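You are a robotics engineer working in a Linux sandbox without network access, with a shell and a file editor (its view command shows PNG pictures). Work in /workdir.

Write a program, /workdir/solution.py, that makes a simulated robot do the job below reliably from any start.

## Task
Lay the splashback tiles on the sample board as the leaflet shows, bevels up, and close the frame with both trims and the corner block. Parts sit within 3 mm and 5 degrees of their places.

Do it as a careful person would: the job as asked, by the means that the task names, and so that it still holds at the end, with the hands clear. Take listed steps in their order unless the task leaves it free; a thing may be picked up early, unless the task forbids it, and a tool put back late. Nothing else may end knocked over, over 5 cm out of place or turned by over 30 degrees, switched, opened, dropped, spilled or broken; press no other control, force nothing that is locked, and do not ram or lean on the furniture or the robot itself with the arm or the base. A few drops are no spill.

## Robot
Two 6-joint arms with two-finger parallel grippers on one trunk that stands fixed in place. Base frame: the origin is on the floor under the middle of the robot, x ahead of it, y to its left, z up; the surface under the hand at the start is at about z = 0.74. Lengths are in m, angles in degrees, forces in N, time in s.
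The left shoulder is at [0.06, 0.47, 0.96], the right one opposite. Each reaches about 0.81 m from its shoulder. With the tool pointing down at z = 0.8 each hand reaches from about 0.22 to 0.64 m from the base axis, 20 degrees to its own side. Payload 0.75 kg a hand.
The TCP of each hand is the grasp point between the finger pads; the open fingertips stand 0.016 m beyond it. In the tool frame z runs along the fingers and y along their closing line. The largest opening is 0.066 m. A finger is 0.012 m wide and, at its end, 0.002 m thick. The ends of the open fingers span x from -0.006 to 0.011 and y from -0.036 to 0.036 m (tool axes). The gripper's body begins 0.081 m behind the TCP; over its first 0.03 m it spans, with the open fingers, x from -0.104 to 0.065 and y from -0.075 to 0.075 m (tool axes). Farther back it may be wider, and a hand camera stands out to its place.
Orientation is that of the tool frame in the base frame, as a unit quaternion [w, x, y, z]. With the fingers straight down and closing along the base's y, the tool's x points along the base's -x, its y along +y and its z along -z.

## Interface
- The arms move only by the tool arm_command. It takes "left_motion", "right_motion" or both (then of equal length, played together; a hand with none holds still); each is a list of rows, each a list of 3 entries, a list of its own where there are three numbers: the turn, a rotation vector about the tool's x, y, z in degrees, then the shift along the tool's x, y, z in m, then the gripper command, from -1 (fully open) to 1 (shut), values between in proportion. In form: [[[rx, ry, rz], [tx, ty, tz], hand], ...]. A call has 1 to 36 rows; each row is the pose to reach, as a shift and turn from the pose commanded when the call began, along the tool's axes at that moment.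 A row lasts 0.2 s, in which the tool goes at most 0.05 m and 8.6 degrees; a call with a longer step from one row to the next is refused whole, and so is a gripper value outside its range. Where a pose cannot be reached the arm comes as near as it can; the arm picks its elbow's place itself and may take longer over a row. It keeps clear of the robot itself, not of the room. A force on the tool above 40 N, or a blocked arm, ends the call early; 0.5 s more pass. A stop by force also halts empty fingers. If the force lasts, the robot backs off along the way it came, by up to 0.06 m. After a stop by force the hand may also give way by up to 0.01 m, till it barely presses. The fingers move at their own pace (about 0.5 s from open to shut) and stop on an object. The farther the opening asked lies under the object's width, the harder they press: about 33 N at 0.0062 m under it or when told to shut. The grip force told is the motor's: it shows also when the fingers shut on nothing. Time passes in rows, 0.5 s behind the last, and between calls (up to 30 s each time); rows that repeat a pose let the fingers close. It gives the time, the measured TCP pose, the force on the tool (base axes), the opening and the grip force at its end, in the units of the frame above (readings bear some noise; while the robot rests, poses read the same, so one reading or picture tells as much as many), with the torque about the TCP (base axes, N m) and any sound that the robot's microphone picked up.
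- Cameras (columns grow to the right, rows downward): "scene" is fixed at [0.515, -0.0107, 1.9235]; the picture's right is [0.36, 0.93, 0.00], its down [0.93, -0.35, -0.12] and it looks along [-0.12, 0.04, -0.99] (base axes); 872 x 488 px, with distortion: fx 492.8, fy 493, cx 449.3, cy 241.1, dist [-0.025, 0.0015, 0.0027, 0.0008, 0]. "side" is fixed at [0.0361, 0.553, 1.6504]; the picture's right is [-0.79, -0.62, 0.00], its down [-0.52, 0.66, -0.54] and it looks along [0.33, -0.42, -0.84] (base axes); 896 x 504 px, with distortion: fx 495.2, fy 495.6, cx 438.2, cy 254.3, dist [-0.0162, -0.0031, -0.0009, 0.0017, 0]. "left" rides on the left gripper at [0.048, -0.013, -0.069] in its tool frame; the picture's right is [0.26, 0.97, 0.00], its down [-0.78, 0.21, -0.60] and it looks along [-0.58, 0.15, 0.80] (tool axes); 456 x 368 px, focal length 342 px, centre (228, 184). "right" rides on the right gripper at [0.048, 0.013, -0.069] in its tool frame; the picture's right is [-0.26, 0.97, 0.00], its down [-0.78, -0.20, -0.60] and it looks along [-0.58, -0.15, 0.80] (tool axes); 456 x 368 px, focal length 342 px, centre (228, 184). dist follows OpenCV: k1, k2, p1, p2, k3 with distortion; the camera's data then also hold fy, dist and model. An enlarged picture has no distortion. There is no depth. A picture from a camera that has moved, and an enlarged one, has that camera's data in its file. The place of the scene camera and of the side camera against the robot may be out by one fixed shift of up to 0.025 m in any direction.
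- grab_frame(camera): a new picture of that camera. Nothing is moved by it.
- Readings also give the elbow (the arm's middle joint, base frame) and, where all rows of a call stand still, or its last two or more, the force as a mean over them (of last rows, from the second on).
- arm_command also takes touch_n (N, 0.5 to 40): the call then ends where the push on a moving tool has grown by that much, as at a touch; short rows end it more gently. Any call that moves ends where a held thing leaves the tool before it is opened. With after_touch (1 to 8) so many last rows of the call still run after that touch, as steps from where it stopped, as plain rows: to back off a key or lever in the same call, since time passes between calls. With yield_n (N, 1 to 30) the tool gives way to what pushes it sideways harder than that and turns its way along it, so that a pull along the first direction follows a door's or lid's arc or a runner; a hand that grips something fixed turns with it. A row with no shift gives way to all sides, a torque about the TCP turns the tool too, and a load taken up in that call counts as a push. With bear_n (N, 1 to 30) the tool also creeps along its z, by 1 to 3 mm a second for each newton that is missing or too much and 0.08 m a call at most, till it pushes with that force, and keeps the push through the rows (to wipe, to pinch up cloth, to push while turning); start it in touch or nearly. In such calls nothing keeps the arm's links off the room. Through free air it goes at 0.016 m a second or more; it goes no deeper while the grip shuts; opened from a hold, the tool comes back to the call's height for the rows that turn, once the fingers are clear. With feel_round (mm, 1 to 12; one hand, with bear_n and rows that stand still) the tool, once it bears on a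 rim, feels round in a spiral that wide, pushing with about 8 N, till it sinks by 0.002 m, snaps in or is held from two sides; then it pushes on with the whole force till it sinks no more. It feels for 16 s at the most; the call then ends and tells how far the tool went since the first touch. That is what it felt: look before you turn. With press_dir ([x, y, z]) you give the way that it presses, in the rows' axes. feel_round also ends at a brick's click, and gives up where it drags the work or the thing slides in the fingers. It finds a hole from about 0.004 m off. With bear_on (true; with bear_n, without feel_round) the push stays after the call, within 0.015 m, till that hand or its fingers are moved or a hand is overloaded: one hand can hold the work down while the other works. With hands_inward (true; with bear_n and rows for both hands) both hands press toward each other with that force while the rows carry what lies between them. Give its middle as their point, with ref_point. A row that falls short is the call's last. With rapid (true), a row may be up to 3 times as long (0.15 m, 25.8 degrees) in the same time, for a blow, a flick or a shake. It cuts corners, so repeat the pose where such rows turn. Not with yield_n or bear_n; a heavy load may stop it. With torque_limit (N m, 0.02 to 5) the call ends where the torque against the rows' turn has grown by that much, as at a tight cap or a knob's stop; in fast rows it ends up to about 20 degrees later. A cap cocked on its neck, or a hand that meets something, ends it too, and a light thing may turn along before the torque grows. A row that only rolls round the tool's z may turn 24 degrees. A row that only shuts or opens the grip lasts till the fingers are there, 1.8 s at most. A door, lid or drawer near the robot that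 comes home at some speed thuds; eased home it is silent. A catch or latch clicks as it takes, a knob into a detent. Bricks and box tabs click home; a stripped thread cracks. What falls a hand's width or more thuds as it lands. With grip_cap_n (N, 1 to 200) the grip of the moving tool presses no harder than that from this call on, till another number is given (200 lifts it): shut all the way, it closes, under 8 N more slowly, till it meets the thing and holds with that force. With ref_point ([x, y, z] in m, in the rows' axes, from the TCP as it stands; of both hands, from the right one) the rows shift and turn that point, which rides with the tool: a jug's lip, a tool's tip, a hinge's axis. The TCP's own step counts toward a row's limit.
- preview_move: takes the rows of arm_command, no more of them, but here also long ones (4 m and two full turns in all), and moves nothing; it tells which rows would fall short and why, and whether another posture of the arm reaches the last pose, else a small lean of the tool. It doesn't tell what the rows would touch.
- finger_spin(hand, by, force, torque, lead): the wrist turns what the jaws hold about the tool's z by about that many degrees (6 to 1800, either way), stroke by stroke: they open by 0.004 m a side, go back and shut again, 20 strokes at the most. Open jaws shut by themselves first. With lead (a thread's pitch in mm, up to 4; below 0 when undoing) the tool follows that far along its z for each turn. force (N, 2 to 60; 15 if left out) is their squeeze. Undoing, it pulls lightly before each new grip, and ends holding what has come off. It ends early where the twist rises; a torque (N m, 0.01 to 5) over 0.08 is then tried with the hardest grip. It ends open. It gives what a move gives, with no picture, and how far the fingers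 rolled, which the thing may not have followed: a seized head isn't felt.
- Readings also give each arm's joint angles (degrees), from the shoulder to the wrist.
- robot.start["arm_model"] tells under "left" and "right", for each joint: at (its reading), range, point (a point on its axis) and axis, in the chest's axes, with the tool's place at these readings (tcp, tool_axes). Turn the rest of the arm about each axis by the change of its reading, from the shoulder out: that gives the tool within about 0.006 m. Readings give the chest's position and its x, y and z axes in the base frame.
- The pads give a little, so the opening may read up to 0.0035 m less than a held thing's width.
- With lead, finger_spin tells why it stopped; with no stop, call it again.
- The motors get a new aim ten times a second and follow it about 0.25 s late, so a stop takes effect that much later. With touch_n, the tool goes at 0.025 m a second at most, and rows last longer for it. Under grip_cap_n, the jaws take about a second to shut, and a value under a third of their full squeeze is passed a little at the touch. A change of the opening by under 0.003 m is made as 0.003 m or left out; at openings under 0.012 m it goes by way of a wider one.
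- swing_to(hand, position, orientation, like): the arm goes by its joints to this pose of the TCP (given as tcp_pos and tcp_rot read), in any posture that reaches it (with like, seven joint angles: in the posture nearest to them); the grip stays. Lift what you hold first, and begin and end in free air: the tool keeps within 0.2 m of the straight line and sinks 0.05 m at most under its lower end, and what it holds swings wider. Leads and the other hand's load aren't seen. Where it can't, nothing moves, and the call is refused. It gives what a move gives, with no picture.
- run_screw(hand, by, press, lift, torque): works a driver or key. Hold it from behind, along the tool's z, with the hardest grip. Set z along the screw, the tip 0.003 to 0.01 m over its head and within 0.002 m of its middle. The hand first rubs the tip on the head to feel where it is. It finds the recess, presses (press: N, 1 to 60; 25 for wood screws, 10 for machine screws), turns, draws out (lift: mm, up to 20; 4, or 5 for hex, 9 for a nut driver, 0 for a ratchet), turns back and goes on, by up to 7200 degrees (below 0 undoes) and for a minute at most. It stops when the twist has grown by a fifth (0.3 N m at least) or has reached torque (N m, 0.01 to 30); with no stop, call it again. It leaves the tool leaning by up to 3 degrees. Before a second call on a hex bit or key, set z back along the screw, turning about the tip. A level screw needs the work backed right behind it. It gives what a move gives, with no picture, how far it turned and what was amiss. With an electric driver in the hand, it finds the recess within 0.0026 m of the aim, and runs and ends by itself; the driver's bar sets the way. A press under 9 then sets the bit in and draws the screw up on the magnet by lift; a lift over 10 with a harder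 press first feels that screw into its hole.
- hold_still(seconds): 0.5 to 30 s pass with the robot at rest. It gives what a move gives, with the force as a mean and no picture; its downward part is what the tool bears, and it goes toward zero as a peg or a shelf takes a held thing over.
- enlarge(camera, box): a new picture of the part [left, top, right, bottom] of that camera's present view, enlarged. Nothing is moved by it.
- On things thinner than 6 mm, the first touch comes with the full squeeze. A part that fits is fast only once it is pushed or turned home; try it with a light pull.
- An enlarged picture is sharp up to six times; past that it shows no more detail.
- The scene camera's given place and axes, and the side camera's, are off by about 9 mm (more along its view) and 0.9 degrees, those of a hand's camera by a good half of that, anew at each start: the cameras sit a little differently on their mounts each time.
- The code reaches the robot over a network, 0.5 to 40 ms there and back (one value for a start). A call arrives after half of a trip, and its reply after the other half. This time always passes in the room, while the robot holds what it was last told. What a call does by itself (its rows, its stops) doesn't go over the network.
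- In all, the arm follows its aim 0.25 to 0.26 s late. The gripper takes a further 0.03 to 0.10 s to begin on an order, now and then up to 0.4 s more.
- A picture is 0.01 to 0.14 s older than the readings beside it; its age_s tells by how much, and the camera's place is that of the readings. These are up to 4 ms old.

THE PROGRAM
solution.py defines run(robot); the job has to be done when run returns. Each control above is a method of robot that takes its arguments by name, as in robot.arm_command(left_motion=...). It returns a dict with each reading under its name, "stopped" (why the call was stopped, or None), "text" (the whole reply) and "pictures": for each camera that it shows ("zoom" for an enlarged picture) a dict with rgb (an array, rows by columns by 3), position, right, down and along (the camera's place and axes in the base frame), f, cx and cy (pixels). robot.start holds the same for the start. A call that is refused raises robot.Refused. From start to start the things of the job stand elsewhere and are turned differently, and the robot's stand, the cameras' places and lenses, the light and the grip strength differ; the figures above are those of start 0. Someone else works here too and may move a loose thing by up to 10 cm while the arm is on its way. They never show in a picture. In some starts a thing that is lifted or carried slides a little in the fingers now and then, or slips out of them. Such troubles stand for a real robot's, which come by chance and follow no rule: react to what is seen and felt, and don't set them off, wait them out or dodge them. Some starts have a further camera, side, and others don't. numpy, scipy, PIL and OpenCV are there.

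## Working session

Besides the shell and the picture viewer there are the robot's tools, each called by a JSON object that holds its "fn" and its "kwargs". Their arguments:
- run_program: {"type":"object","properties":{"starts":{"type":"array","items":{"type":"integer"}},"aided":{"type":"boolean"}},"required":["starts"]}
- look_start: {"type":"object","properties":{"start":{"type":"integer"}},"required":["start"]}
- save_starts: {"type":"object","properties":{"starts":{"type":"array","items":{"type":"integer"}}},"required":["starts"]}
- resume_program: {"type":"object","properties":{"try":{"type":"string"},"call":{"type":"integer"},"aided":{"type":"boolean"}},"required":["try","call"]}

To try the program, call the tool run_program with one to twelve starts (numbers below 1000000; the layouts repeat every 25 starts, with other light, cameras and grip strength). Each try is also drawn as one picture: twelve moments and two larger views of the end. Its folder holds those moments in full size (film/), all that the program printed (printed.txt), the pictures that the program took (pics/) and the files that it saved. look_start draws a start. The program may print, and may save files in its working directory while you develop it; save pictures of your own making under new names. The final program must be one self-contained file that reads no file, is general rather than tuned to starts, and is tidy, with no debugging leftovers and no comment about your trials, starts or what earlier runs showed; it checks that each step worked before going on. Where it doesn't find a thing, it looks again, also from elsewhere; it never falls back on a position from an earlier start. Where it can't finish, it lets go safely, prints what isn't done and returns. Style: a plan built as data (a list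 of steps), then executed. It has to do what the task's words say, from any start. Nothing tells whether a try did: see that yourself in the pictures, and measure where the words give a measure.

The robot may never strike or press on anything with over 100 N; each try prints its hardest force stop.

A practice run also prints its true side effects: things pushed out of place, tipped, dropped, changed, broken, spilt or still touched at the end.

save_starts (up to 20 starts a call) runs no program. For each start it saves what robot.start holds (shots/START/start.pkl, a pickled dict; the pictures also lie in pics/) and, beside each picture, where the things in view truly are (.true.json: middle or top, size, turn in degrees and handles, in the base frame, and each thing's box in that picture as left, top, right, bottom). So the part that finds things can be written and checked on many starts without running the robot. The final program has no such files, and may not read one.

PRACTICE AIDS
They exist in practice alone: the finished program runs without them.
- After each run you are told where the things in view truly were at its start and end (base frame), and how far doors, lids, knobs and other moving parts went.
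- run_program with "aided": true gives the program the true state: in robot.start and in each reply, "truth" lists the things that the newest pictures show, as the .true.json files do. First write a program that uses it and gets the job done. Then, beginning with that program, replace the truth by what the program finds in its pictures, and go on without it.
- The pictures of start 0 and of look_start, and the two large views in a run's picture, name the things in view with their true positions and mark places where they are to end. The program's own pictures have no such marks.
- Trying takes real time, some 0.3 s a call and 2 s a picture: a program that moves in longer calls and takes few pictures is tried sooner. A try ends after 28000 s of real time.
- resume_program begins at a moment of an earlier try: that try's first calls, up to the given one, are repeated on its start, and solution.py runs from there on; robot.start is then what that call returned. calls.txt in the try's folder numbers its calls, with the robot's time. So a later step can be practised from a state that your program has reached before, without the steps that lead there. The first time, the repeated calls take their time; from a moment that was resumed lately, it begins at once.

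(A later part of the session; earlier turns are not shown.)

```bash
cd /workdir && cat src/e_fingers.py src/f_kin.py src/g_arm.py
```

```text
# ---------------------------------------------------------------- the fingers in their camera

TIP = np.array([3.3, 0, 15.7]) * MM
# Outline of a finger as its camera sees it, as (x, y beyond its pad, z) in the tool frame.
FINGER_OUTLINE = np.array([(16.3, 19.7, -25), (8.2, 1.7, 15.7), (8.2, 0, 15.7),
                           (-1.7, 0, 15.7), (-16.3, 4.1, -25)]) * MM
FINGER_BLADE = np.vstack([FINGER_OUTLINE, np.array([(15, 3, -25), (-16, 19, -25), (-24, 7, -48), (20, 30, -48)]) * MM])
FINGER_ROOT = np.array([(14, 1.4, -35), (-10, -2.7, -35), (-24, -2, -40), (14, 20, -35), (-24, 20, -40)]) * MM


def finger(points, sign, width):
    return (points + (0, width / 2, 0)) * (1, sign, 1)


def outline_stations(width):
    """Points along both fingers' outlines, their directions, and the side that faces outward."""
    points, along, signs = [], [], []
    for sign in (-1, 1):
        corners = finger(FINGER_OUTLINE, sign, width)
        for k, count in ((0, 14), (2, 10), (3, 14)):
            shares = np.linspace(0.12, 0.88, count)[:, None]
            points.append(corners[k] + shares * (corners[k + 1] - corners[k]))
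            along.append(np.tile(unit(corners[k + 1] - corners[k]), (count, 1)))
            signs.append(np.full(count, sign))
    return np.concatenate(points), np.concatenate(along), np.concatenate(signs)


def outline_profile(view, mount, width, steps):
    """Brightness across the fingers' outlines, from inside to outside."""
    points, along, signs = outline_stations(width)
    pixels = view.project(mount, points)
    tangent = unit(view.project(mount, points + along * MM) - pixels)
    normal = np.c_[-tangent[:, 1], tangent[:, 0]] * signs[:, None]
    track = pixels[:, None] + normal[:, None] * steps[None, :, None]
    brightness = sum(view.sample(track + t * tangent[:, None]) for t in (-1, 0, 1)).mean(-1) / 3
    return points, pixels, normal, brightness, view.shows(track).all(1)


def fit_mount(shots, nominal):
    """The camera's pose in the tool frame, from (view, opening) pairs, and the share that fits."""
    def contrast(mount):
        profiles = [outline_profile(view, mount, width, np.array([-5.0, 5.0])) for view, width in shots]
        return sum(np.clip(np.log((b[shown, 1] + 10) / (b[shown, 0] + 10)), -1, 1).sum()
                   for _, _, _, b, shown in profiles)

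    offsets = itertools.product(np.arange(-12, 13, 2) * MM, np.arange(-12, 13, 2) * MM, (-8 * MM, 0, 8 * MM))
    mount = max((shifted(nominal, nominal[:3, :3] @ offset) for offset in offsets), key=contrast)
    information = np.diag(spread(5, 5, 0.5, 0.5) ** -2.0)
    for reach in (12, 8, 4, 3, 3):
        steps = np.arange(-reach - 1, reach + 1.1, 0.25)
        matrix, pull, fits = information.copy(), -information @ difference(mount, nominal), []
        for view, width in shots:
            points, pixels, normal, brightness, shown = outline_profile(view, mount, width, steps)
            rise = cv2.GaussianBlur(brightness[:, 8:] - brightness[:, :-8], (7, 1), 1.5)
            dark = brightness[:, :1] + 15
            found = steps[4:-4][np.argmax(rise / (brightness[:, :-8] + 60), 1)]
            clear = shown & (rise.max(1) > 0.4 * dark[:, 0])
            jacobian = np.array([((view.project(nudged(mount, step), points) - pixels) * normal).sum(1) / 1e-5
                                 for step in np.eye(6) * 1e-5]).T
            weight = clear / (1 + (found / (reach / 2)) ** 2) ** 2
            matrix += jacobian.T @ (jacobian * weight[:, None])
            pull += jacobian.T @ (weight * found)
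            fits.append(clear & (np.abs(found) < 1.2))
        mount = nudged(mount, np.linalg.solve(matrix, pull))
    return mount, np.mean(fits)


def hide_fingers(view, mount, width):
    margins = np.array(list(itertools.product((-1, 1), repeat=3))) * 0.7 * MM
    for sign, points in itertools.product((-1, 1), (FINGER_BLADE, FINGER_ROOT)):
        view.hide(mount, (finger(points, sign, width)[:, None] + margins).reshape(-1, 3))


# ---------------------------------------------------------------- arm kinematics

UPPER_ARM, FOREARM, WRIST_TO_TCP = 0.30585, 0.3, 0.19973
TOOL_IN_WRIST = np.array([[0, 0, 1.0], [0, 1, 0], [-1, 0, 0]])
SHOULDERS = {"left": np.array([0.06, 0.47, 0.96]), "right": np.array([0.06, -0.47, 0.96])}


def chain(side, q):
    """Elbow, wrist and tool pose. Joints: azimuth, shoulder, elbow, roll, pitch, roll; zero is straight ahead."""
    rotation = rot_z(q[0]) @ rot_y(q[1])
    elbow = SHOULDERS[side] + rotation[:, 0] * UPPER_ARM
    rotation = rotation @ rot_y(q[2])
    wrist = elbow + rotation[:, 0] * FOREARM
    rotation = rotation @ rot_x(q[3]) @ rot_y(q[4]) @ rot_x(q[5])
    return elbow, wrist, frame(rotation @ TOOL_IN_WRIST, wrist + rotation[:, 0] * WRIST_TO_TCP)


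def forward(side, q):
    return chain(side, q)[2]


def joints_for(side, pose):
    """Elbow-up joint angles; beyond reach the elbow comes out as zero."""
    wrist = pose[:3, 3] - WRIST_TO_TCP * pose[:3, 2] - SHOULDERS[side]
    bend = np.arccos(np.clip((wrist @ wrist - UPPER_ARM ** 2 - FOREARM ** 2) / (2 * UPPER_ARM * FOREARM), -1, 1))
    lift = -np.arctan2(wrist[2], np.hypot(*wrist[:2])) \
        - np.arctan2(FOREARM * np.sin(bend), UPPER_ARM + FOREARM * np.cos(bend))
    azimuth = np.arctan2(wrist[1], wrist[0])
    m = (rot_z(azimuth) @ rot_y(lift + bend)).T @ pose[:3, :3] @ TOOL_IN_WRIST.T
    return np.array([azimuth, lift, bend, np.arctan2(m[1, 0], -m[2, 0]),
                     np.arccos(np.clip(m[0, 0], -1, 1)), np.arctan2(m[0, 1], m[0, 2])])


def camera_mount(side):
    """About where the hand's camera sits in the tool frame."""
    s = 1 if side == "right" else -1
    axes = np.array([(-0.2568 * s, 0.9665, 0), (-0.7751, -0.2061 * s, -0.5973), (-0.5773, -0.1533 * s, 0.802)])
    return frame(Rotation.from_matrix(axes.T).as_matrix(), (47.8 * MM, 12.7 * MM * s, -69.65 * MM))


def friction_band(q):
    """Reading minus command of each joint: the middle of its range of rest, and half its width."""
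    upper, fore = np.cos(q[1]), np.cos(q[1] + q[2])
    hand = fore * np.cos(q[4]) - np.sin(q[1] + q[2]) * np.sin(q[4]) * np.cos(q[3])
    elbow = 4.1 * fore + 0.9 * hand
    shoulder = 6.95 * upper + elbow
    return (np.array([0, 0.137 * shoulder, 0.1 * elbow, 0, 0.4 * hand, 0]) * DEG,
            np.array([0.13, 0.1 * shoulder, 0.35, 0.14, 0.25, 0.2]) * DEG)


# ---------------------------------------------------------------- one arm

OPEN = 66 * MM
JOINT_ZERO = np.array([0, 78.77, 11.23, 0, 0, 0]) * DEG
JOINT_LOW = np.array([-125, -105, 23, -120, 15, -170]) * DEG
JOINT_HIGH = np.array([125, -9.4, 155, 120, 122, 170]) * DEG
JOINT_LEVER = np.array([0.6, 0.55, 0.35, 0.2, 0.2, 0.1])
JOINT_STIFFNESS = np.array([70, 270, 260, 38, 38, 20])
JOINT_SIGN = {"left": np.array([-1, 1, 1, -1, 1, -1]), "right": np.ones(6)}
# What may part the true tool from the read one: joint zeros, the base, the fingers, and a local rest.
LOCAL_SPREAD = spread(0.7, 0.5, 0.15, 0.15)
ERROR_SPREAD = np.r_[np.array([1.5, 0.8, 0.8, 2.2, 2.2, 2.2]) * DEG, np.array([25, 25, 4]) * MM,
                     0.3 * DEG, 0.3 * DEG, spread(1, 1.5, 0.3, 0.3), LOCAL_SPREAD]


def between(start, end, share):
    return nudged(start, difference(end, start) * share)


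class Arm:
    """Keeps track of an arm's command, friction and errors; poses are true ones, in the room."""

    def __init__(self, robot, side):
        self.robot, self.side = robot, side
        self.mount, self.offsets = camera_mount(side), []
        self.errors, self.doubt = np.zeros(len(ERROR_SPREAD)), np.diag(ERROR_SPREAD ** 2)
        self.edges = np.zeros((2, 6))
        self.sense = np.zeros(6)
        self.opening = OPEN
        self.busy, self.calibrated = True, False
        self.load = self.grip = self.source = None
        self.troubles = []
        self.read(robot.start)
        self.aim = self.q - friction_band(self.q)[0]
        self.looked_at = self.q

    def read(self, reply):
        side = self.side
        q = np.radians(reply[f"{side}_joint angles"])[[0, 1, 3, 4, 5, 6]] * JOINT_SIGN[side] - JOINT_ZERO
        miss = reply[f"{side}_tcp_pos"] - forward(side, q)[:3, 3]
        self.q = q + np.linalg.pinv(rates(lambda v: forward(side, v), q)[:3]) @ miss
        self.width, self.stopped = reply[f"{side}_gripper_width"], reply.get("stopped")
        self.force = reply[f"{side}_contact_force"]

    def tool_at(self, q, errors=None):
        e = self.errors if errors is None else errors
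        base = frame(turn([e[9], e[10], 0]), SHOULDERS[self.side] + e[6:9])
        tool = shifted(forward(self.side, q + e[:6]), -SHOULDERS[self.side]) @ nudged(np.eye(4), e[11:17])
        return nudged(base @ tool, e[17:])

    def joints_at(self, pose):
        e = self.errors
        base = frame(turn([e[9], e[10], 0]), SHOULDERS[self.side] + e[6:9])
        tool = inverse(base) @ nudged(pose, -e[17:]) @ inverse(nudged(np.eye(4), e[11:17]))
        return joints_for(self.side, shifted(tool, SHOULDERS[self.side])) - e[:6]

    @property
    def tool(self):
        return self.tool_at(self.q)

    def bearing(self, point):
        x, y, _ = point - SHOULDERS[self.side]
        return np.arctan2(y, x)

    def expected_camera(self, view):
        """The pose of the hand's camera for this view, its covariance, and its rates over the errors.

        The arm creeps on after a reading; the view tells how far, once its usual offset is taken off.
        """
        read, nominal = forward(self.side, self.q), camera_mount(self.side)
        self.offsets.append(difference(inverse(read) @ view.given, nominal))
        crept = difference(view.given @ inverse(nudged(nominal, np.mean(self.offsets, 0))), read)
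        q = self.q + np.linalg.pinv(rates(lambda v: forward(self.side, v), self.q), 0.02) @ crept
        kept = np.r_[np.ones(17), np.full(6, np.exp(-np.linalg.norm(q - self.looked_at) / (40 * DEG)))]
        self.errors, self.looked_at = self.errors * kept, q
        self.doubt = self.doubt * np.outer(kept, kept) + np.diag((1 - kept ** 2) * ERROR_SPREAD ** 2)
        change = rates(lambda e: self.tool_at(q, e) @ self.mount, self.errors)
        covariance = change @ self.doubt @ change.T + np.diag(spread(0.15, 0.15, 0.04, 0.04) ** 2)
        return self.tool_at(q) @ self.mount, covariance, change

    def learn(self, expected, found):
        """Takes in where a fit, begun from expected_camera, has found the camera."""
        camera, covariance, change = expected
        gain = self.doubt @ change.T @ np.linalg.inv(covariance)
        self.errors = self.errors + gain @ difference(found.camera, camera)
        self.doubt = self.doubt - gain @ (covariance - found.covariance) @ gain.T

    def lag(self, q, sense):
        middle, half = friction_band(q)
        return middle - sense * half + np.where(sense > 0, self.edges[0], self.edges[1]) * np.abs(sense)

    def send(self, aims, opening=None):
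        """Plays joint commands as rows, splitting any that is too long."""
        self.opening = self.opening if opening is None else opening
        grip = float(np.clip(1 - 2 * self.opening / OPEN, -1, 1))
        steps = []
        for last, aim in zip([self.aim] + list(aims), aims):
            step = difference(forward(self.side, aim), forward(self.side, last))
            count = int(max(np.linalg.norm(step[:3]) / 0.045, np.linalg.norm(step[3:]) / (7.8 * DEG))) + 1
            steps += [last + (aim - last) * (k + 1) / count for k in range(count)]
        for first in range(0, len(steps), 36):
            origin = inverse(forward(self.side, self.aim))
            moves = [origin @ forward(self.side, aim) for aim in steps[first:first + 36]]
            rows = [[np.degrees(turn_vector(m[:3, :3])).tolist(), m[:3, 3].tolist(), grip] for m in moves]
            self.read(self.robot.arm_command(**{f"{self.side}_motion": rows}))
            self.aim = steps[first:first + 36][-1]
            if self.stopped:
                self.aim, self.sense = self.q - friction_band(self.q)[0], np.zeros(6)
                raise Trouble(f"the {self.side} arm was stopped: {self.stopped}")

    def set_fingers(self, opening):
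        self.send([self.aim] * 2, opening)

    def follow(self, path, opening=None, free=True):
        """Runs along a path of joint angles, with each command set beyond its joint's friction."""
        path, start = np.clip(path, JOINT_LOW - DEG, JOINT_HIGH + 0.6 * DEG), self.q
        idle = np.abs(path - start).max(0) * JOINT_LEVER < 0.25 * MM
        aims, anchor = [], start
        for q in path:
            moved = np.abs(q - anchor) > 0.02 * DEG
            self.sense = np.where(moved, np.sign(q - anchor), self.sense) * ~idle
            anchor = np.where(moved, q, anchor)
            aims.append(q - self.lag(q, self.sense))
        self.send(aims, opening)
        if free:
            moved = (self.q - start) * self.sense > 0.3 * DEG
            surprise = np.clip(self.q - path[-1], -0.6 * DEG, 0.6 * DEG) * moved * 0.3
            self.edges += surprise * np.array([self.sense > 0, self.sense < 0])

    def line(self, start, end, speed):
        """Joint angles along a straight line, easing into its end."""
        step = difference(end, start)
        length = max(np.linalg.norm(step[:3]), np.linalg.norm(step[3:]) * 0.15)
        shares = 1 - (1 - np.linspace(0, 1, int(length / (speed * 0.2)) + 3)[1:]) ** 1.5
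        return [self.joints_at(between(start, end, share)) for share in shares]

    def loaded(self, q, force):
        """Where the soft joints have to be sent for the fingertips to exert this force at q."""
        return q + force @ rates(lambda v: forward(self.side, v) @ frame(None, TIP), q)[:3] / JOINT_STIFFNESS

    def glide(self, pose, speed=0.06, **options):
        self.follow(self.line(self.tool, pose, speed), **options)

    def nudge(self, steps):
        """Adds these joint steps to the present commands, one row for each."""
        aims = [self.aim]
        for step in steps:
            sense = np.where(np.abs(step) * JOINT_LEVER > 0.1 * MM, np.sign(step), self.sense)
            aims.append(aims[-1] + step + (sense - self.sense) * friction_band(self.q)[1] * 0.6)
            self.sense = sense
        self.send(aims[1:])

    def settle(self, miss, tolerance, tries):
        """Shrinks miss(tool pose) without the shoulder and the elbow, whose jerks are too long for that."""
        for _ in range(tries):
            left = miss(self.tool)
            if np.abs(left).max() < tolerance:
                break
            ease = np.array([0.6 * (np.abs(left).max() > 1.6 * MM), 0, 0, 1, 1, 1])
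            rate = np.array([miss(self.tool_at(self.q + step)) - left for step in np.diag(ease) * 1e-4]).T / 1e-4
            self.nudge([-ease * np.linalg.solve(rate.T @ rate + 0.04 ** 2 * np.eye(6), rate.T @ left)])

    def rock(self, force, spin):
        """Exerts this force and turns the hand by this angle, one way and then the other."""
        swing = (self.loaded(self.q, force) - self.q) * (1, 0, 0, 1, 1, 1) + np.eye(6)[5] * spin
        self.nudge(np.outer(np.diff(np.sin(np.linspace(0, 2 * np.pi, 17))), swing))

    def dip(self, q, depth):
        """The joint step by which the shoulder alone lowers the tool by this depth."""
        return np.eye(6)[1] * depth / np.linalg.norm((forward(self.side, q)[:3, 3] - SHOULDERS[self.side])[:2])

    def descend(self, pose):
        """Goes down to the pose; tells by how much the tool stays above it."""
        self.glide(pose)
        for _ in range(2):
            if (self.tool - pose)[2, 3] > 1.2 * MM and self.force[2] < 11:
                self.nudge([self.dip(self.q, (self.tool - pose)[2, 3] - 0.5 * MM)])
        return (self.tool - pose)[2, 3]

    def swing(self, q):
        """Goes by the robot's own planning, after which the commanded pose is known exactly."""
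        pose = forward(self.side, q)
        x, y, z, w = Rotation.from_matrix(pose[:3, :3]).as_quat()
        self.read(self.robot.swing_to(hand=self.side, position=pose[:3, 3].tolist(), orientation=[w, x, y, z]))
        self.aim, self.sense = q, np.zeros(6)
```

```bash
cd /workdir && cat src/h_plan.py
```

```text
# ---------------------------------------------------------------- the hand's shape and reach

DOWN = np.diag([-1.0, 1.0, -1.0])
FINGER_SHELL = np.array([(x, y, 15.7 - back) for back in (0, 2.5, 5, 8, 12, 17, 23, 30, 40)
                         for x in np.linspace(-2.2 - 0.36 * back, 8.7 + 0.2 * back, 5)
                         for y in (0, 1.9 + 0.44 * back)] + lattice((-32, 32, 4), (0, 26, 2), (-48, -48, 1))) * MM
BODY = [np.array(part) * MM for part in (
    lattice((-32, 32, 3), (-77, 77, 9), (-104, -74, 2)), lattice((33, 69, 4), (-30, 30, 5), (-92, -59, 2)),
    [(x, y, z) for x, z in ((-70, -83), (-106, -83), (-124, -108), (-90, -130), (-30, -100)) for y in (-24, 0, 24)],
    lattice((-45, 45, 3), (-35, 35, 2), (-200, -110, 4)))]
PLATE_FRONT, PLATE_TOP, COLUMN_RADIUS = 0.186, 0.845, 0.094
JOINT_EASE = np.array([10, 2, 6, 25, 10, 20]) * DEG


def hand_points(width):
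    return np.vstack([finger(FINGER_SHELL, -1, width), finger(FINGER_SHELL, 1, width), *BODY])


def crowding(gap):
    """What a narrow gap costs."""
    return (max(3.5 * MM - gap, 0) / (1.5 * MM)) ** 2 if gap > 1.0 * MM else np.inf


def body_gap(arm, q, points):
    """How far these points of the tool stay from the arm's column and the plate on which it stands."""
    points = apply(forward(arm.side, q), points)
    return min(np.maximum(points[:, 0] - PLATE_FRONT, points[:, 2] - PLATE_TOP).min(),
               np.hypot(*(points - SHOULDERS[arm.side]).T[:2]).min() - COLUMN_RADIUS)


def strain(arm, pose):
    """What a pose costs the arm: more near its limits and where it has had trouble, and endless beyond the limits."""
    q = arm.joints_at(pose)
    room = np.minimum(q - JOINT_LOW, JOINT_HIGH - q)
    if room.min() <= 0:
        return np.inf
    troubles = sum(np.abs((q - there) * JOINT_LEVER).max() < 0.05 for there in arm.troubles)
    return 0.6 * np.exp(-room / JOINT_EASE).sum() + 0.05 * q[3] ** 2 + 0.02 * q[5] ** 2 \
        + crowding(body_gap(arm, q, HAND) / 3 + MM) + 0.5 * troubles ** 3


def grip_styles(shape):
    """(cost, tool pose in the thing's frame) of the ways to take it across its width."""
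    length, tall = shape.size[0], shape.size[2] > TILE_HEIGHT
    height = 6.5 * MM if tall else 1.6 * MM
    offsets = (0, -0.15, 0.15, -0.3, 0.3) if shape.size[1] < 0.1 * length else (0, -0.13, 0.13)
    tilts = np.array([0, 12, 22, 30, 37, 43, -12, -22, -30, -35]) * DEG
    rolls = np.array([0, -6, 6] if tall else [0]) * DEG
    styles = []
    for tilt, roll, offset in itertools.product(tilts, rolls, offsets):
        rotation = rot_x(roll) @ rot_y(-tilt) @ DOWN
        tip = np.array([offset * length, 0, height + 5.5 * MM * abs(np.sin(tilt))])
        cost = 1.3 * tilt ** 2 + 0.2 * (tilt < 0) + 25 * abs(roll) + 15 * offset ** 2 + 10 * abs(offset) * length
        styles.append((cost, frame(rotation, tip - rotation @ TIP)))
    return styles


def squared(grip):
    """The grip as the pads make it: the thing midway between them, its width along their closing line."""
    held = inverse(grip)
    along, across = unit(held[:3, 0] * (1, 0, 1)), np.array([0, np.sign(held[1, 1]), 0])
    return inverse(frame(np.c_[along, across, np.cross(along, across)], held[:3, 3] * (1, 0, 1)))


def leanings():
    """Tool orientations, leaning to all sides and spun all round."""
    leans = [np.eye(3)] + [turn(heading(side * DEG) * tilt * DEG)
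                           for tilt in (15, 25, 33, 40, 46) for side in range(0, 360, 15)]
    return np.array([lean @ rot_z(spin * DEG) @ DOWN for lean in leans for spin in range(0, 360, 30)])


LEANINGS = leanings()
HAND = hand_points(OPEN)
SHUT_FINGERS = hand_points(0.0)[:2 * len(FINGER_SHELL)]
GRASP_ROOM, RELEASE_ROOM, SHORT_FALL = 11 * MM, 7 * MM, 3 * MM
PUSH_HEIGHT, PUSH_RUN_UP = 2.8 * MM, 4 * MM
DRAG_LENGTH, DRAG_LAG = 75 * MM, 5 * MM
FAR, RAKE_OVERHANG = 0.7, 25 * MM
# The turns that take a toppled part well past its balance, so that it falls on to its face when let go.
TIPPING = {"corner block": rot_y(68 * DEG), "long trim": rot_x(50 * DEG), "short trim": rot_x(50 * DEG)}
# (cost, spin, lean, distance back, distance inward) of the places to look from, the cheapest first.
LOOKOUTS = sorted((abs(spin) / 20 + abs(lean) / 12 + 20 * back + 10 * abs(pull), spin * DEG, lean * DEG, back, pull)
                  for spin in (0, -25, 25, -50, 50, -90, 90) for lean in (0, 12, -12, 24)
                  for back in (0, 0.025, 0.05, 0.09) for pull in np.arange(-0.06, 0.13, 0.02))
# Pairs of joint steps by which a route may leave its start and come to its goal: raised, or drawn in.
DETOURS = sorted(itertools.product(np.array([(0, 0, 0, 0, 0, 0), (0, -10, 0, 0, 10, 0), (0, -22, 0, 0, 22, 0),
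                                             (0, -12, 18, 0, -4, 0), (0, -25, 37, 0, -8, 0),
                                             (0, -40, 60, 0, -12, 0)]) * DEG, repeat=2),
                 key=lambda pair: np.abs(pair).sum())


def fingertip(rotation, direction):
    """From the TCP to where the shut fingers first meet a tile's side, at the height of their lowest corner."""
    points = SHUT_FINGERS @ rotation.T
    lowest = points[:, 2].min()
    points = points[points[:, 2] < lowest + TILE_HEIGHT - BEVEL[1] - PUSH_HEIGHT + 0.5 * MM]
    lead = points @ direction
    point = points[lead > lead.max() - 0.6 * MM].mean(0)
    return np.r_[(point + direction * (lead.max() - point @ direction))[:2], lowest]


# ---------------------------------------------------------------- planning

@dataclass
class Carry:
    """The pose is the part's present one, turned within its symmetry so that the grip fits it."""
    cost: float
    arm: Arm
    part: Thing
    pose: np.ndarray
    grip: np.ndarray
    spots: list


@dataclass
class Stroke:
    """A move of the shut fingertips against a part, from the tool pose start by shift."""
    cost: float
    arm: Arm
    part: Thing
    start: np.ndarray
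    shift: np.ndarray


@dataclass
class Spot:
    """A pose to which a part may be brought.

    One that goes on pins is let go above it, and drops; one that serves as a rake slides on from it.
    """
    cost: float
    pose: np.ndarray
    drop: float = 0.0
    slide: np.ndarray = None


NO_STROKE = Stroke(np.inf, None, None, None, None)


def cheapest(options):
    best = min(options, key=lambda option: option.cost, default=None)
    return best if best and best.cost < np.inf else None


class Planner:
    """Chooses grips, spots and strokes that the arms can reach and that touch nothing else."""

    def __init__(self, room, arms):
        self.room, self.arms = room, arms

    def change(self, arm):
        return 0.5 * any(other.busy for other in self.arms if other is not arm)

    def hold(self, arm, part, grip, spots, taking=False):
        """(cost, spot, the part's pose there) of the best spot at which to have the part in this grip."""
        points = hand_points(part.shape.size[1] + (GRASP_ROOM if taking else RELEASE_ROOM))
        best = (np.inf, None, None)
        for spot in spots:
            for turned in part.shape.turns if spot.cost < best[0] else ():
                pose = spot.pose @ turned
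                tool = shifted(pose @ grip, UP * spot.drop)
                cost = spot.cost + strain(arm, tool) + 0.1 * (part is arm.load) * (1 - pose[:3, 0] @ part.pose[:3, 0])
                if cost < best[0]:
                    placed, level = apply(tool, points), self.room.support(pose[:3, 3])
                    placed += UP * np.clip(level - placed[:, 2].min(), 0, SHORT_FALL * (part is arm.load))
                    body_height = placed[len(SHUT_FINGERS):, 2].min() - level
                    cost += crowding(min(self.room.clearance(placed, level, part), body_height / 3))
                if cost < best[0]:
                    best = (cost, spot, pose)
        return best

    def holds(self, part, spots, taking=False):
        """The same for each arm and style of grip that is possible at all."""
        found = {(arm, k): self.hold(arm, part, grip if taking else squared(grip), spots, taking)
                 for arm in self.arms for k, (_, grip) in enumerate(grip_styles(part.shape))}
        return {key: hold for key, hold in found.items() if hold[0] < np.inf}

    def join(self, part, takes, puts, spots):
        styles = grip_styles(part.shape)
        return cheapest(Carry(takes[arm, k][0] + puts[arm, k][0] + styles[k][0] + self.change(arm), arm, part,
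                              takes[arm, k][2], styles[k][1], spots)
                        for arm, k in takes if (arm, k) in puts)

    def carry(self, parts, spots):
        """The best way to bring one of the parts to one of the spots, if need be by way of a free place."""
        puts = self.holds(parts[0], spots)
        takes = {part: self.holds(part, [Spot(0, part.pose)], True) for part in parts}
        direct = cheapest(filter(None, (self.join(part, takes[part], puts, spots) for part in parts)))
        if direct or not puts or not any(takes.values()):
            return direct
        relays = []
        for spot in self.free_spots(parts[0]):
            midway = self.holds(parts[0], [spot], True)
            onward = self.join(parts[0], midway, puts, spots)
            for part in parts if onward else ():
                relay = self.join(part, takes[part], midway, [spot])
                if relay:
                    relay.cost += onward.cost
                    relays.append(relay)
            if len(relays) >= 12 * len(parts):
                break
        return cheapest(relays)

    def gap(self, part, pose, *skipped):
        return self.room.clearance(apply(pose, part.shape.sole), self.room.support(pose[:3, 3]), part, *skipped)

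    def free_spots(self, part, near=(0.3, 0), margin=8 * MM):
        """Free places on the table or the slab, the nearest first."""
        places = itertools.product(np.arange(0.25, 0.6, 0.0125), np.arange(-0.36, 0.37, 0.03))
        for x, y in sorted(places, key=lambda place: np.hypot(*np.subtract(place, near[:2]) * (1, 1.5))):
            level = self.room.support(np.array([x, y, 0]))
            for yaw in np.arange(0, part.shape.period, 30 * DEG):
                pose = flat(x, y, level, yaw)
                if apply(pose, part.shape.corners)[:, 0].min() > self.room.front and self.gap(part, pose) > margin \
                        and all(self.room.support(point) == level for point in apply(pose, 0.6 * part.shape.corners)):
                    yield Spot(0, pose)

    def table_spots(self, part, barred=lambda place: False, **options):
        spots = (spot for spot in self.free_spots(part, **options)
                 if spot.pose[2, 3] == TABLE_Z and not barred(spot.pose[:3, 3]))
        return list(itertools.islice(spots, 120))

    def tipped_spots(self, part):
        """Spots in which a toppled part stands on an edge, about to fall on to its face."""
        tips = [frame(rotation, UP * -(part.shape.corners @ rotation[2]).min())
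                for rotation in (TIPPING[part.kind], TIPPING[part.kind].T)]
        return [Spot(0, spot.pose @ tip)
                for spot in self.table_spots(part, near=part.place + (0.03, 0, 0), margin=25 * MM) for tip in tips]

    def sweep(self, part, start, end, *skipped):
        """The gaps beside a part, step by step, as it slides from start to end."""
        count = int(np.linalg.norm(end[:3, 3] - start[:3, 3]) / (8 * MM)) + 3
        return np.array([self.gap(part, between(start, end, share), *skipped)
                         for share in np.linspace(0, 1, count)[1:]])

    def staging(self, part, goal):
        """Spots short of a tile's goal, where the fingers may find room and from which it can be pushed home."""
        offsets = [(-back, side) for back in (8, 10, 12, 14, 17, 21, 27, 35, 45, 60, 75, 90, 105)
                   for side in (0, -1.5, -2, -2.5, -3, -3.5, 2)]
        offsets += [(-back, way * side) for side in (8, 10, 12, 14, 17, 21) for way in (-1, 1) for back in (2, 3)]
        spots = []
        for offset in np.array(offsets) * MM:
            pose, lane = (shifted(goal, self.room.board.pose[:3, :2] @ shift)
                          for shift in (offset, np.where(np.abs(offset) < 5 * MM, offset, np.sign(offset) * 5 * MM)))
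            cost = np.abs(offset).max() / 0.03 + np.abs(offset).min() / 0.02 + crowding(self.gap(part, pose))
            if cost < np.inf and self.room.support(pose[:3, 3]) > TABLE_Z:
                cost += max(1 - self.sweep(part, pose, lane).min() / (2 * MM), 0) ** 2
            if cost < 8 and self.room.support(pose[:3, 3]) > TABLE_Z:
                spots.append(Spot(cost, pose))
        return sorted(spots, key=lambda spot: spot.cost)

    def stroke(self, part, costs, contacts, offset, shift):
        """The best stroke from one of the (cost, point) contacts; costs rate LEANINGS, offset places the TCP."""
        level, points, options = self.room.support(part.place), hand_points(0.0), []
        for arm, (extra, point) in itertools.product(self.arms, contacts):
            wrists = [p - LEANINGS @ (TIP + UP * WRIST_TO_TCP) - SHOULDERS[arm.side] for p in (point, point + shift)]
            for k in np.flatnonzero(np.linalg.norm(wrists, axis=2).max(0) < UPPER_ARM + FOREARM + 0.02):
                options.append((costs[k] + extra + self.change(arm), k, arm, point))
        best = NO_STROKE
        for cost, k, arm, point in sorted(options, key=lambda option: option[0]):
            if cost >= best.cost:
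                break
            start = frame(LEANINGS[k], point - offset(LEANINGS[k]))
            end = shifted(start, shift)
            cost += max(strain(arm, pose) for pose in (start, end))
            if cost < best.cost:
                cost += crowding(min(self.room.clearance(apply(pose, points), level, part) for pose in (start, end)))
            if cost < best.cost:
                best = Stroke(cost, arm, part, start, shift)
        return cheapest([best])

    def push(self, tile, goal, extra):
        """(stroke, direction, expected pose) of the next push on a tile's side that brings it nearer its goal."""
        error = (goal[:3, 3] - tile.place) * (1, 1, 0)
        twist = wrap(yaw_of(goal) - yaw_of(tile.pose), tile.shape.period)
        if abs(twist) > 20 * DEG or not self.room.rests(tile) or self.room.support(tile.place) == TABLE_Z:
            return None
        half = np.array(tile.shape.size[:2]) / 2
        faces = [(heading(yaw_of(tile.pose) + k * np.pi / 2), *np.roll(half, k)) for k in range(4)]
        for ahead, depth, width in sorted(faces, key=lambda face: -error @ face[0] - abs(twist) * face[2] / 2):
            aside, left = np.cross(UP, ahead), error @ ahead
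            if left + abs(twist) * width < 0.6 * MM or left < -0.5 * MM or left < 0.15 * abs(error @ aside):
                continue
            along = max(left, 0.3 * MM) if left < 25 * MM else min(left - 12 * MM, 35 * MM)
            moves = [np.clip(error @ aside + lane, -0.4 * along, 0.4 * along)
                     for lane in ((0,) if left < 25 * MM else (0, -3 * MM, 3 * MM))]
            ends = [nudged(tile.pose, np.r_[ahead * along + aside * across, 0, 0, twist]) for across in moves]
            gaps = [min(*self.sweep(tile, tile.pose, end), 2.5 * MM) for end in ends]
            across, end = moves[np.argmax(gaps)], ends[np.argmax(gaps)]
            if max(gaps) < -3 * MM and along > 8 * MM:
                continue
            gyration = depth ** 2 + width ** 2
            ideal = np.clip(-(gyration * twist + depth * across) / along, 9 * MM - width, width - 9 * MM)
            shift = ahead * (along - ideal * twist + PUSH_RUN_UP + extra) + aside * (across - depth * twist)
            face = tile.place - ahead * (depth + PUSH_RUN_UP) + UP * PUSH_HEIGHT
            contacts = [(abs(slide) * (along / gyration / (2 * DEG) + 20), face + aside * (ideal + slide))
                        for slide in np.arange(-28, 29, 7) * MM if abs(ideal + slide) < width - 4 * MM]
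            costs = 1 - LEANINGS[:, 2, 2] ** 2 + 0.6 * np.abs(LEANINGS[:, :, 0] @ ahead) \
                + 3 * np.maximum(0.35 - LEANINGS[:, :, 2] @ ahead, 0)
            stroke = self.stroke(tile, costs, contacts, partial(fingertip, direction=ahead), shift)
            if stroke:
                return stroke, ahead, end
        return None

    def press(self, part, contacts, shift):
        """A stroke that bears on the part's top at one of the (cost, distance along it) contacts.

        It draws the part from a little behind its middle, so that a trim does not roll over.
        """
        def lowest(rotation):
            points = SHUT_FINGERS @ rotation.T
            return points[points[:, 2] < points[:, 2].min() + 0.6 * MM].mean(0)

        costs = 1.5 * (1 - LEANINGS[:, 2, 2] ** 2) + np.abs(LEANINGS[:, 2, 0])
        contacts = [(cost, apply(part.pose, (along, 0, part.shape.size[2])) - unit(shift) * 5 * MM)
                    for cost, along in contacts]
        return self.stroke(part, costs, contacts, lowest, shift)

    def drag(self, part, spots):
        """The next stroke that draws a part toward a place where it lies flat and can be taken, or taken better."""
        puts, styles = self.holds(part, spots), grip_styles(part.shape)
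        takeable = self.holds(part, [Spot(0, part.pose)], True)
        if not puts or takeable and self.room.support(part.place) > TABLE_Z:
            return None
        relay, start = np.inf if takeable else 5, self.room.levelled(part.pose)
        reach, now = max(part.shape.size[0] / 2 - 10 * MM, 0), self.gap(part, start)
        contacts = [(0.3 * abs(share), share * reach) for share in (0, -0.5, 0.5, -1, 1)]
        front = min(self.room.front, apply(part.pose, part.shape.corners)[:, 0].min())
        best = NO_STROKE
        for length, angle in itertools.product((0.025, 0.05, 0.08, 0.12, 0.17, 0.25), np.arange(0, 360, 30) * DEG):
            end, cost = shifted(start, heading(angle) * length), length / 0.03
            if cost < best.cost and apply(end, part.shape.corners)[:, 0].min() > front:
                gaps, end = self.sweep(part, start, end), self.room.levelled(end)
                cost += 2 * np.exp((min(now, 0) - gaps.min()) / (3 * MM)) + (gaps < -MM).sum()
                promising = cost < min(best.cost, 30) and self.gap(part, end) > -MM
                takes = self.holds(part, [Spot(0, end)], True) if promising else {}
                cost += min((take[0] + styles[k][0] + min(puts.get((arm, k), [np.inf])[0], relay)
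                             for (arm, k), take in takes.items()), default=np.inf)
                shift = heading(angle) * min(length + DRAG_LAG, DRAG_LENGTH)
                stroke = cost < best.cost and self.press(part, contacts, shift)
                if stroke and cost + stroke.cost < best.cost:
                    best = replace(stroke, cost=cost + stroke.cost)
        return cheapest([best])

    def rake(self, trim, part):
        """A carry that lays the trim slantwise beside a part that is out of reach, to sweep it nearer."""
        inward = min(((shoulder - part.place) * (1, 1, 0) for shoulder in SHOULDERS.values()), key=np.linalg.norm)
        corners, spots = apply(part.pose, part.shape.corners) - part.place, []
        slants = np.arange(15, 56, 5) * DEG if np.linalg.norm(inward) > FAR else ()
        for side, slant, length in itertools.product((-1, 1), slants, (0.09, 0.07, 0.05)):
            yaw = np.arctan2(inward[1], inward[0]) + side * slant
            along, ahead = heading(yaw), heading(yaw - side * 90 * DEG)
            first = corners[np.argmin(corners @ ahead)]
            tip = ahead * (first @ ahead - TRIM_WIDTH) + along * (min(first @ along, 0) - RAKE_OVERHANG)
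            pose = flat(*(part.place + tip + along * trim.shape.size[0] / 2)[:2], TABLE_Z, yaw)
            slide = ahead * length
            if self.sweep(trim, pose, shifted(pose, slide), part).min() > 10 * MM \
                    and self.sweep(part, part.pose, shifted(part.pose, slide), trim).min() > 0:
                spots.append(Spot(8 - length * np.sin(slant) / 0.01, pose, slide=slide))
        return self.carry([trim], spots) if spots else None

    def lookout(self, arm, rotation, point, distance=0.075):
        """A tool pose, turned about like this, from which the hand's camera shows the point; None if there is none."""
        best = Spot(np.inf, None)
        inward = unit((SHOULDERS[arm.side] - point) * (1, 1, 0))
        for cost, spin, lean, back, pull in LOOKOUTS:
            if cost >= best.cost:
                break
            turned = turn(np.cross(UP, inward) * lean) @ rot_z(spin) @ rotation
            pose = frame(turned, point - turned @ (-0.012 - 0.2 * back, 0, distance + back) + inward * pull)
            pose = shifted(pose, UP * max(self.room.ceiling - apply(pose, HAND)[:, 2].min(), 0))
            x, y, depth = apply(inverse(pose @ arm.mount), point)
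            cost += 8 * (max(-y / depth - 0.25, 0) + max(abs(x) / depth - 0.3, 0))
            if cost < best.cost and strain(arm, pose) < 4 and self.room.headroom(apply(pose, HAND)) > 0:
                best = Spot(cost, pose)
        return best.pose

    def route(self, arm, start, goal, points):
        """Joint angles from start to goal that keep these points of the tool clear of everything."""
        def gap(q):
            return min(self.room.headroom(apply(arm.tool_at(q), points)), body_gap(arm, q, points))

        wanted, best = min(gap(start), gap(goal), 20 * MM) - 2 * MM, (-np.inf, None)
        for out, back in DETOURS:
            knots = np.array([start, *np.clip([start + out, goal + back], JOINT_LOW, JOINT_HIGH), goal])
            times = np.r_[0, np.cumsum(np.abs(np.diff(knots, axis=0) * (1.6, 1.6, 1.3, 1, 1, 1)).max(1) + 1e-6)]
            shares = np.linspace(0, 1, int(times[-1] / (5.5 * DEG)) + 4)[1:]
            shares = (shares + (1 - np.cos(shares * np.pi)) / 2) / 2
            path = np.array([np.interp(shares * times[-1], times, column) for column in knots.T]).T
            for q in path[:-1]:
                tool = arm.tool_at(q)
                lift = self.room.ceiling - apply(tool, points)[:, 2].min()
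                q[1] -= max(lift, 0) / np.linalg.norm((tool[:3, 3] - SHOULDERS[arm.side])[:2])
            best = max(best, (min(map(gap, path)), list(path)), key=lambda pair: pair[0])
            if best[0] >= wanted:
                break
        return best[1]
```

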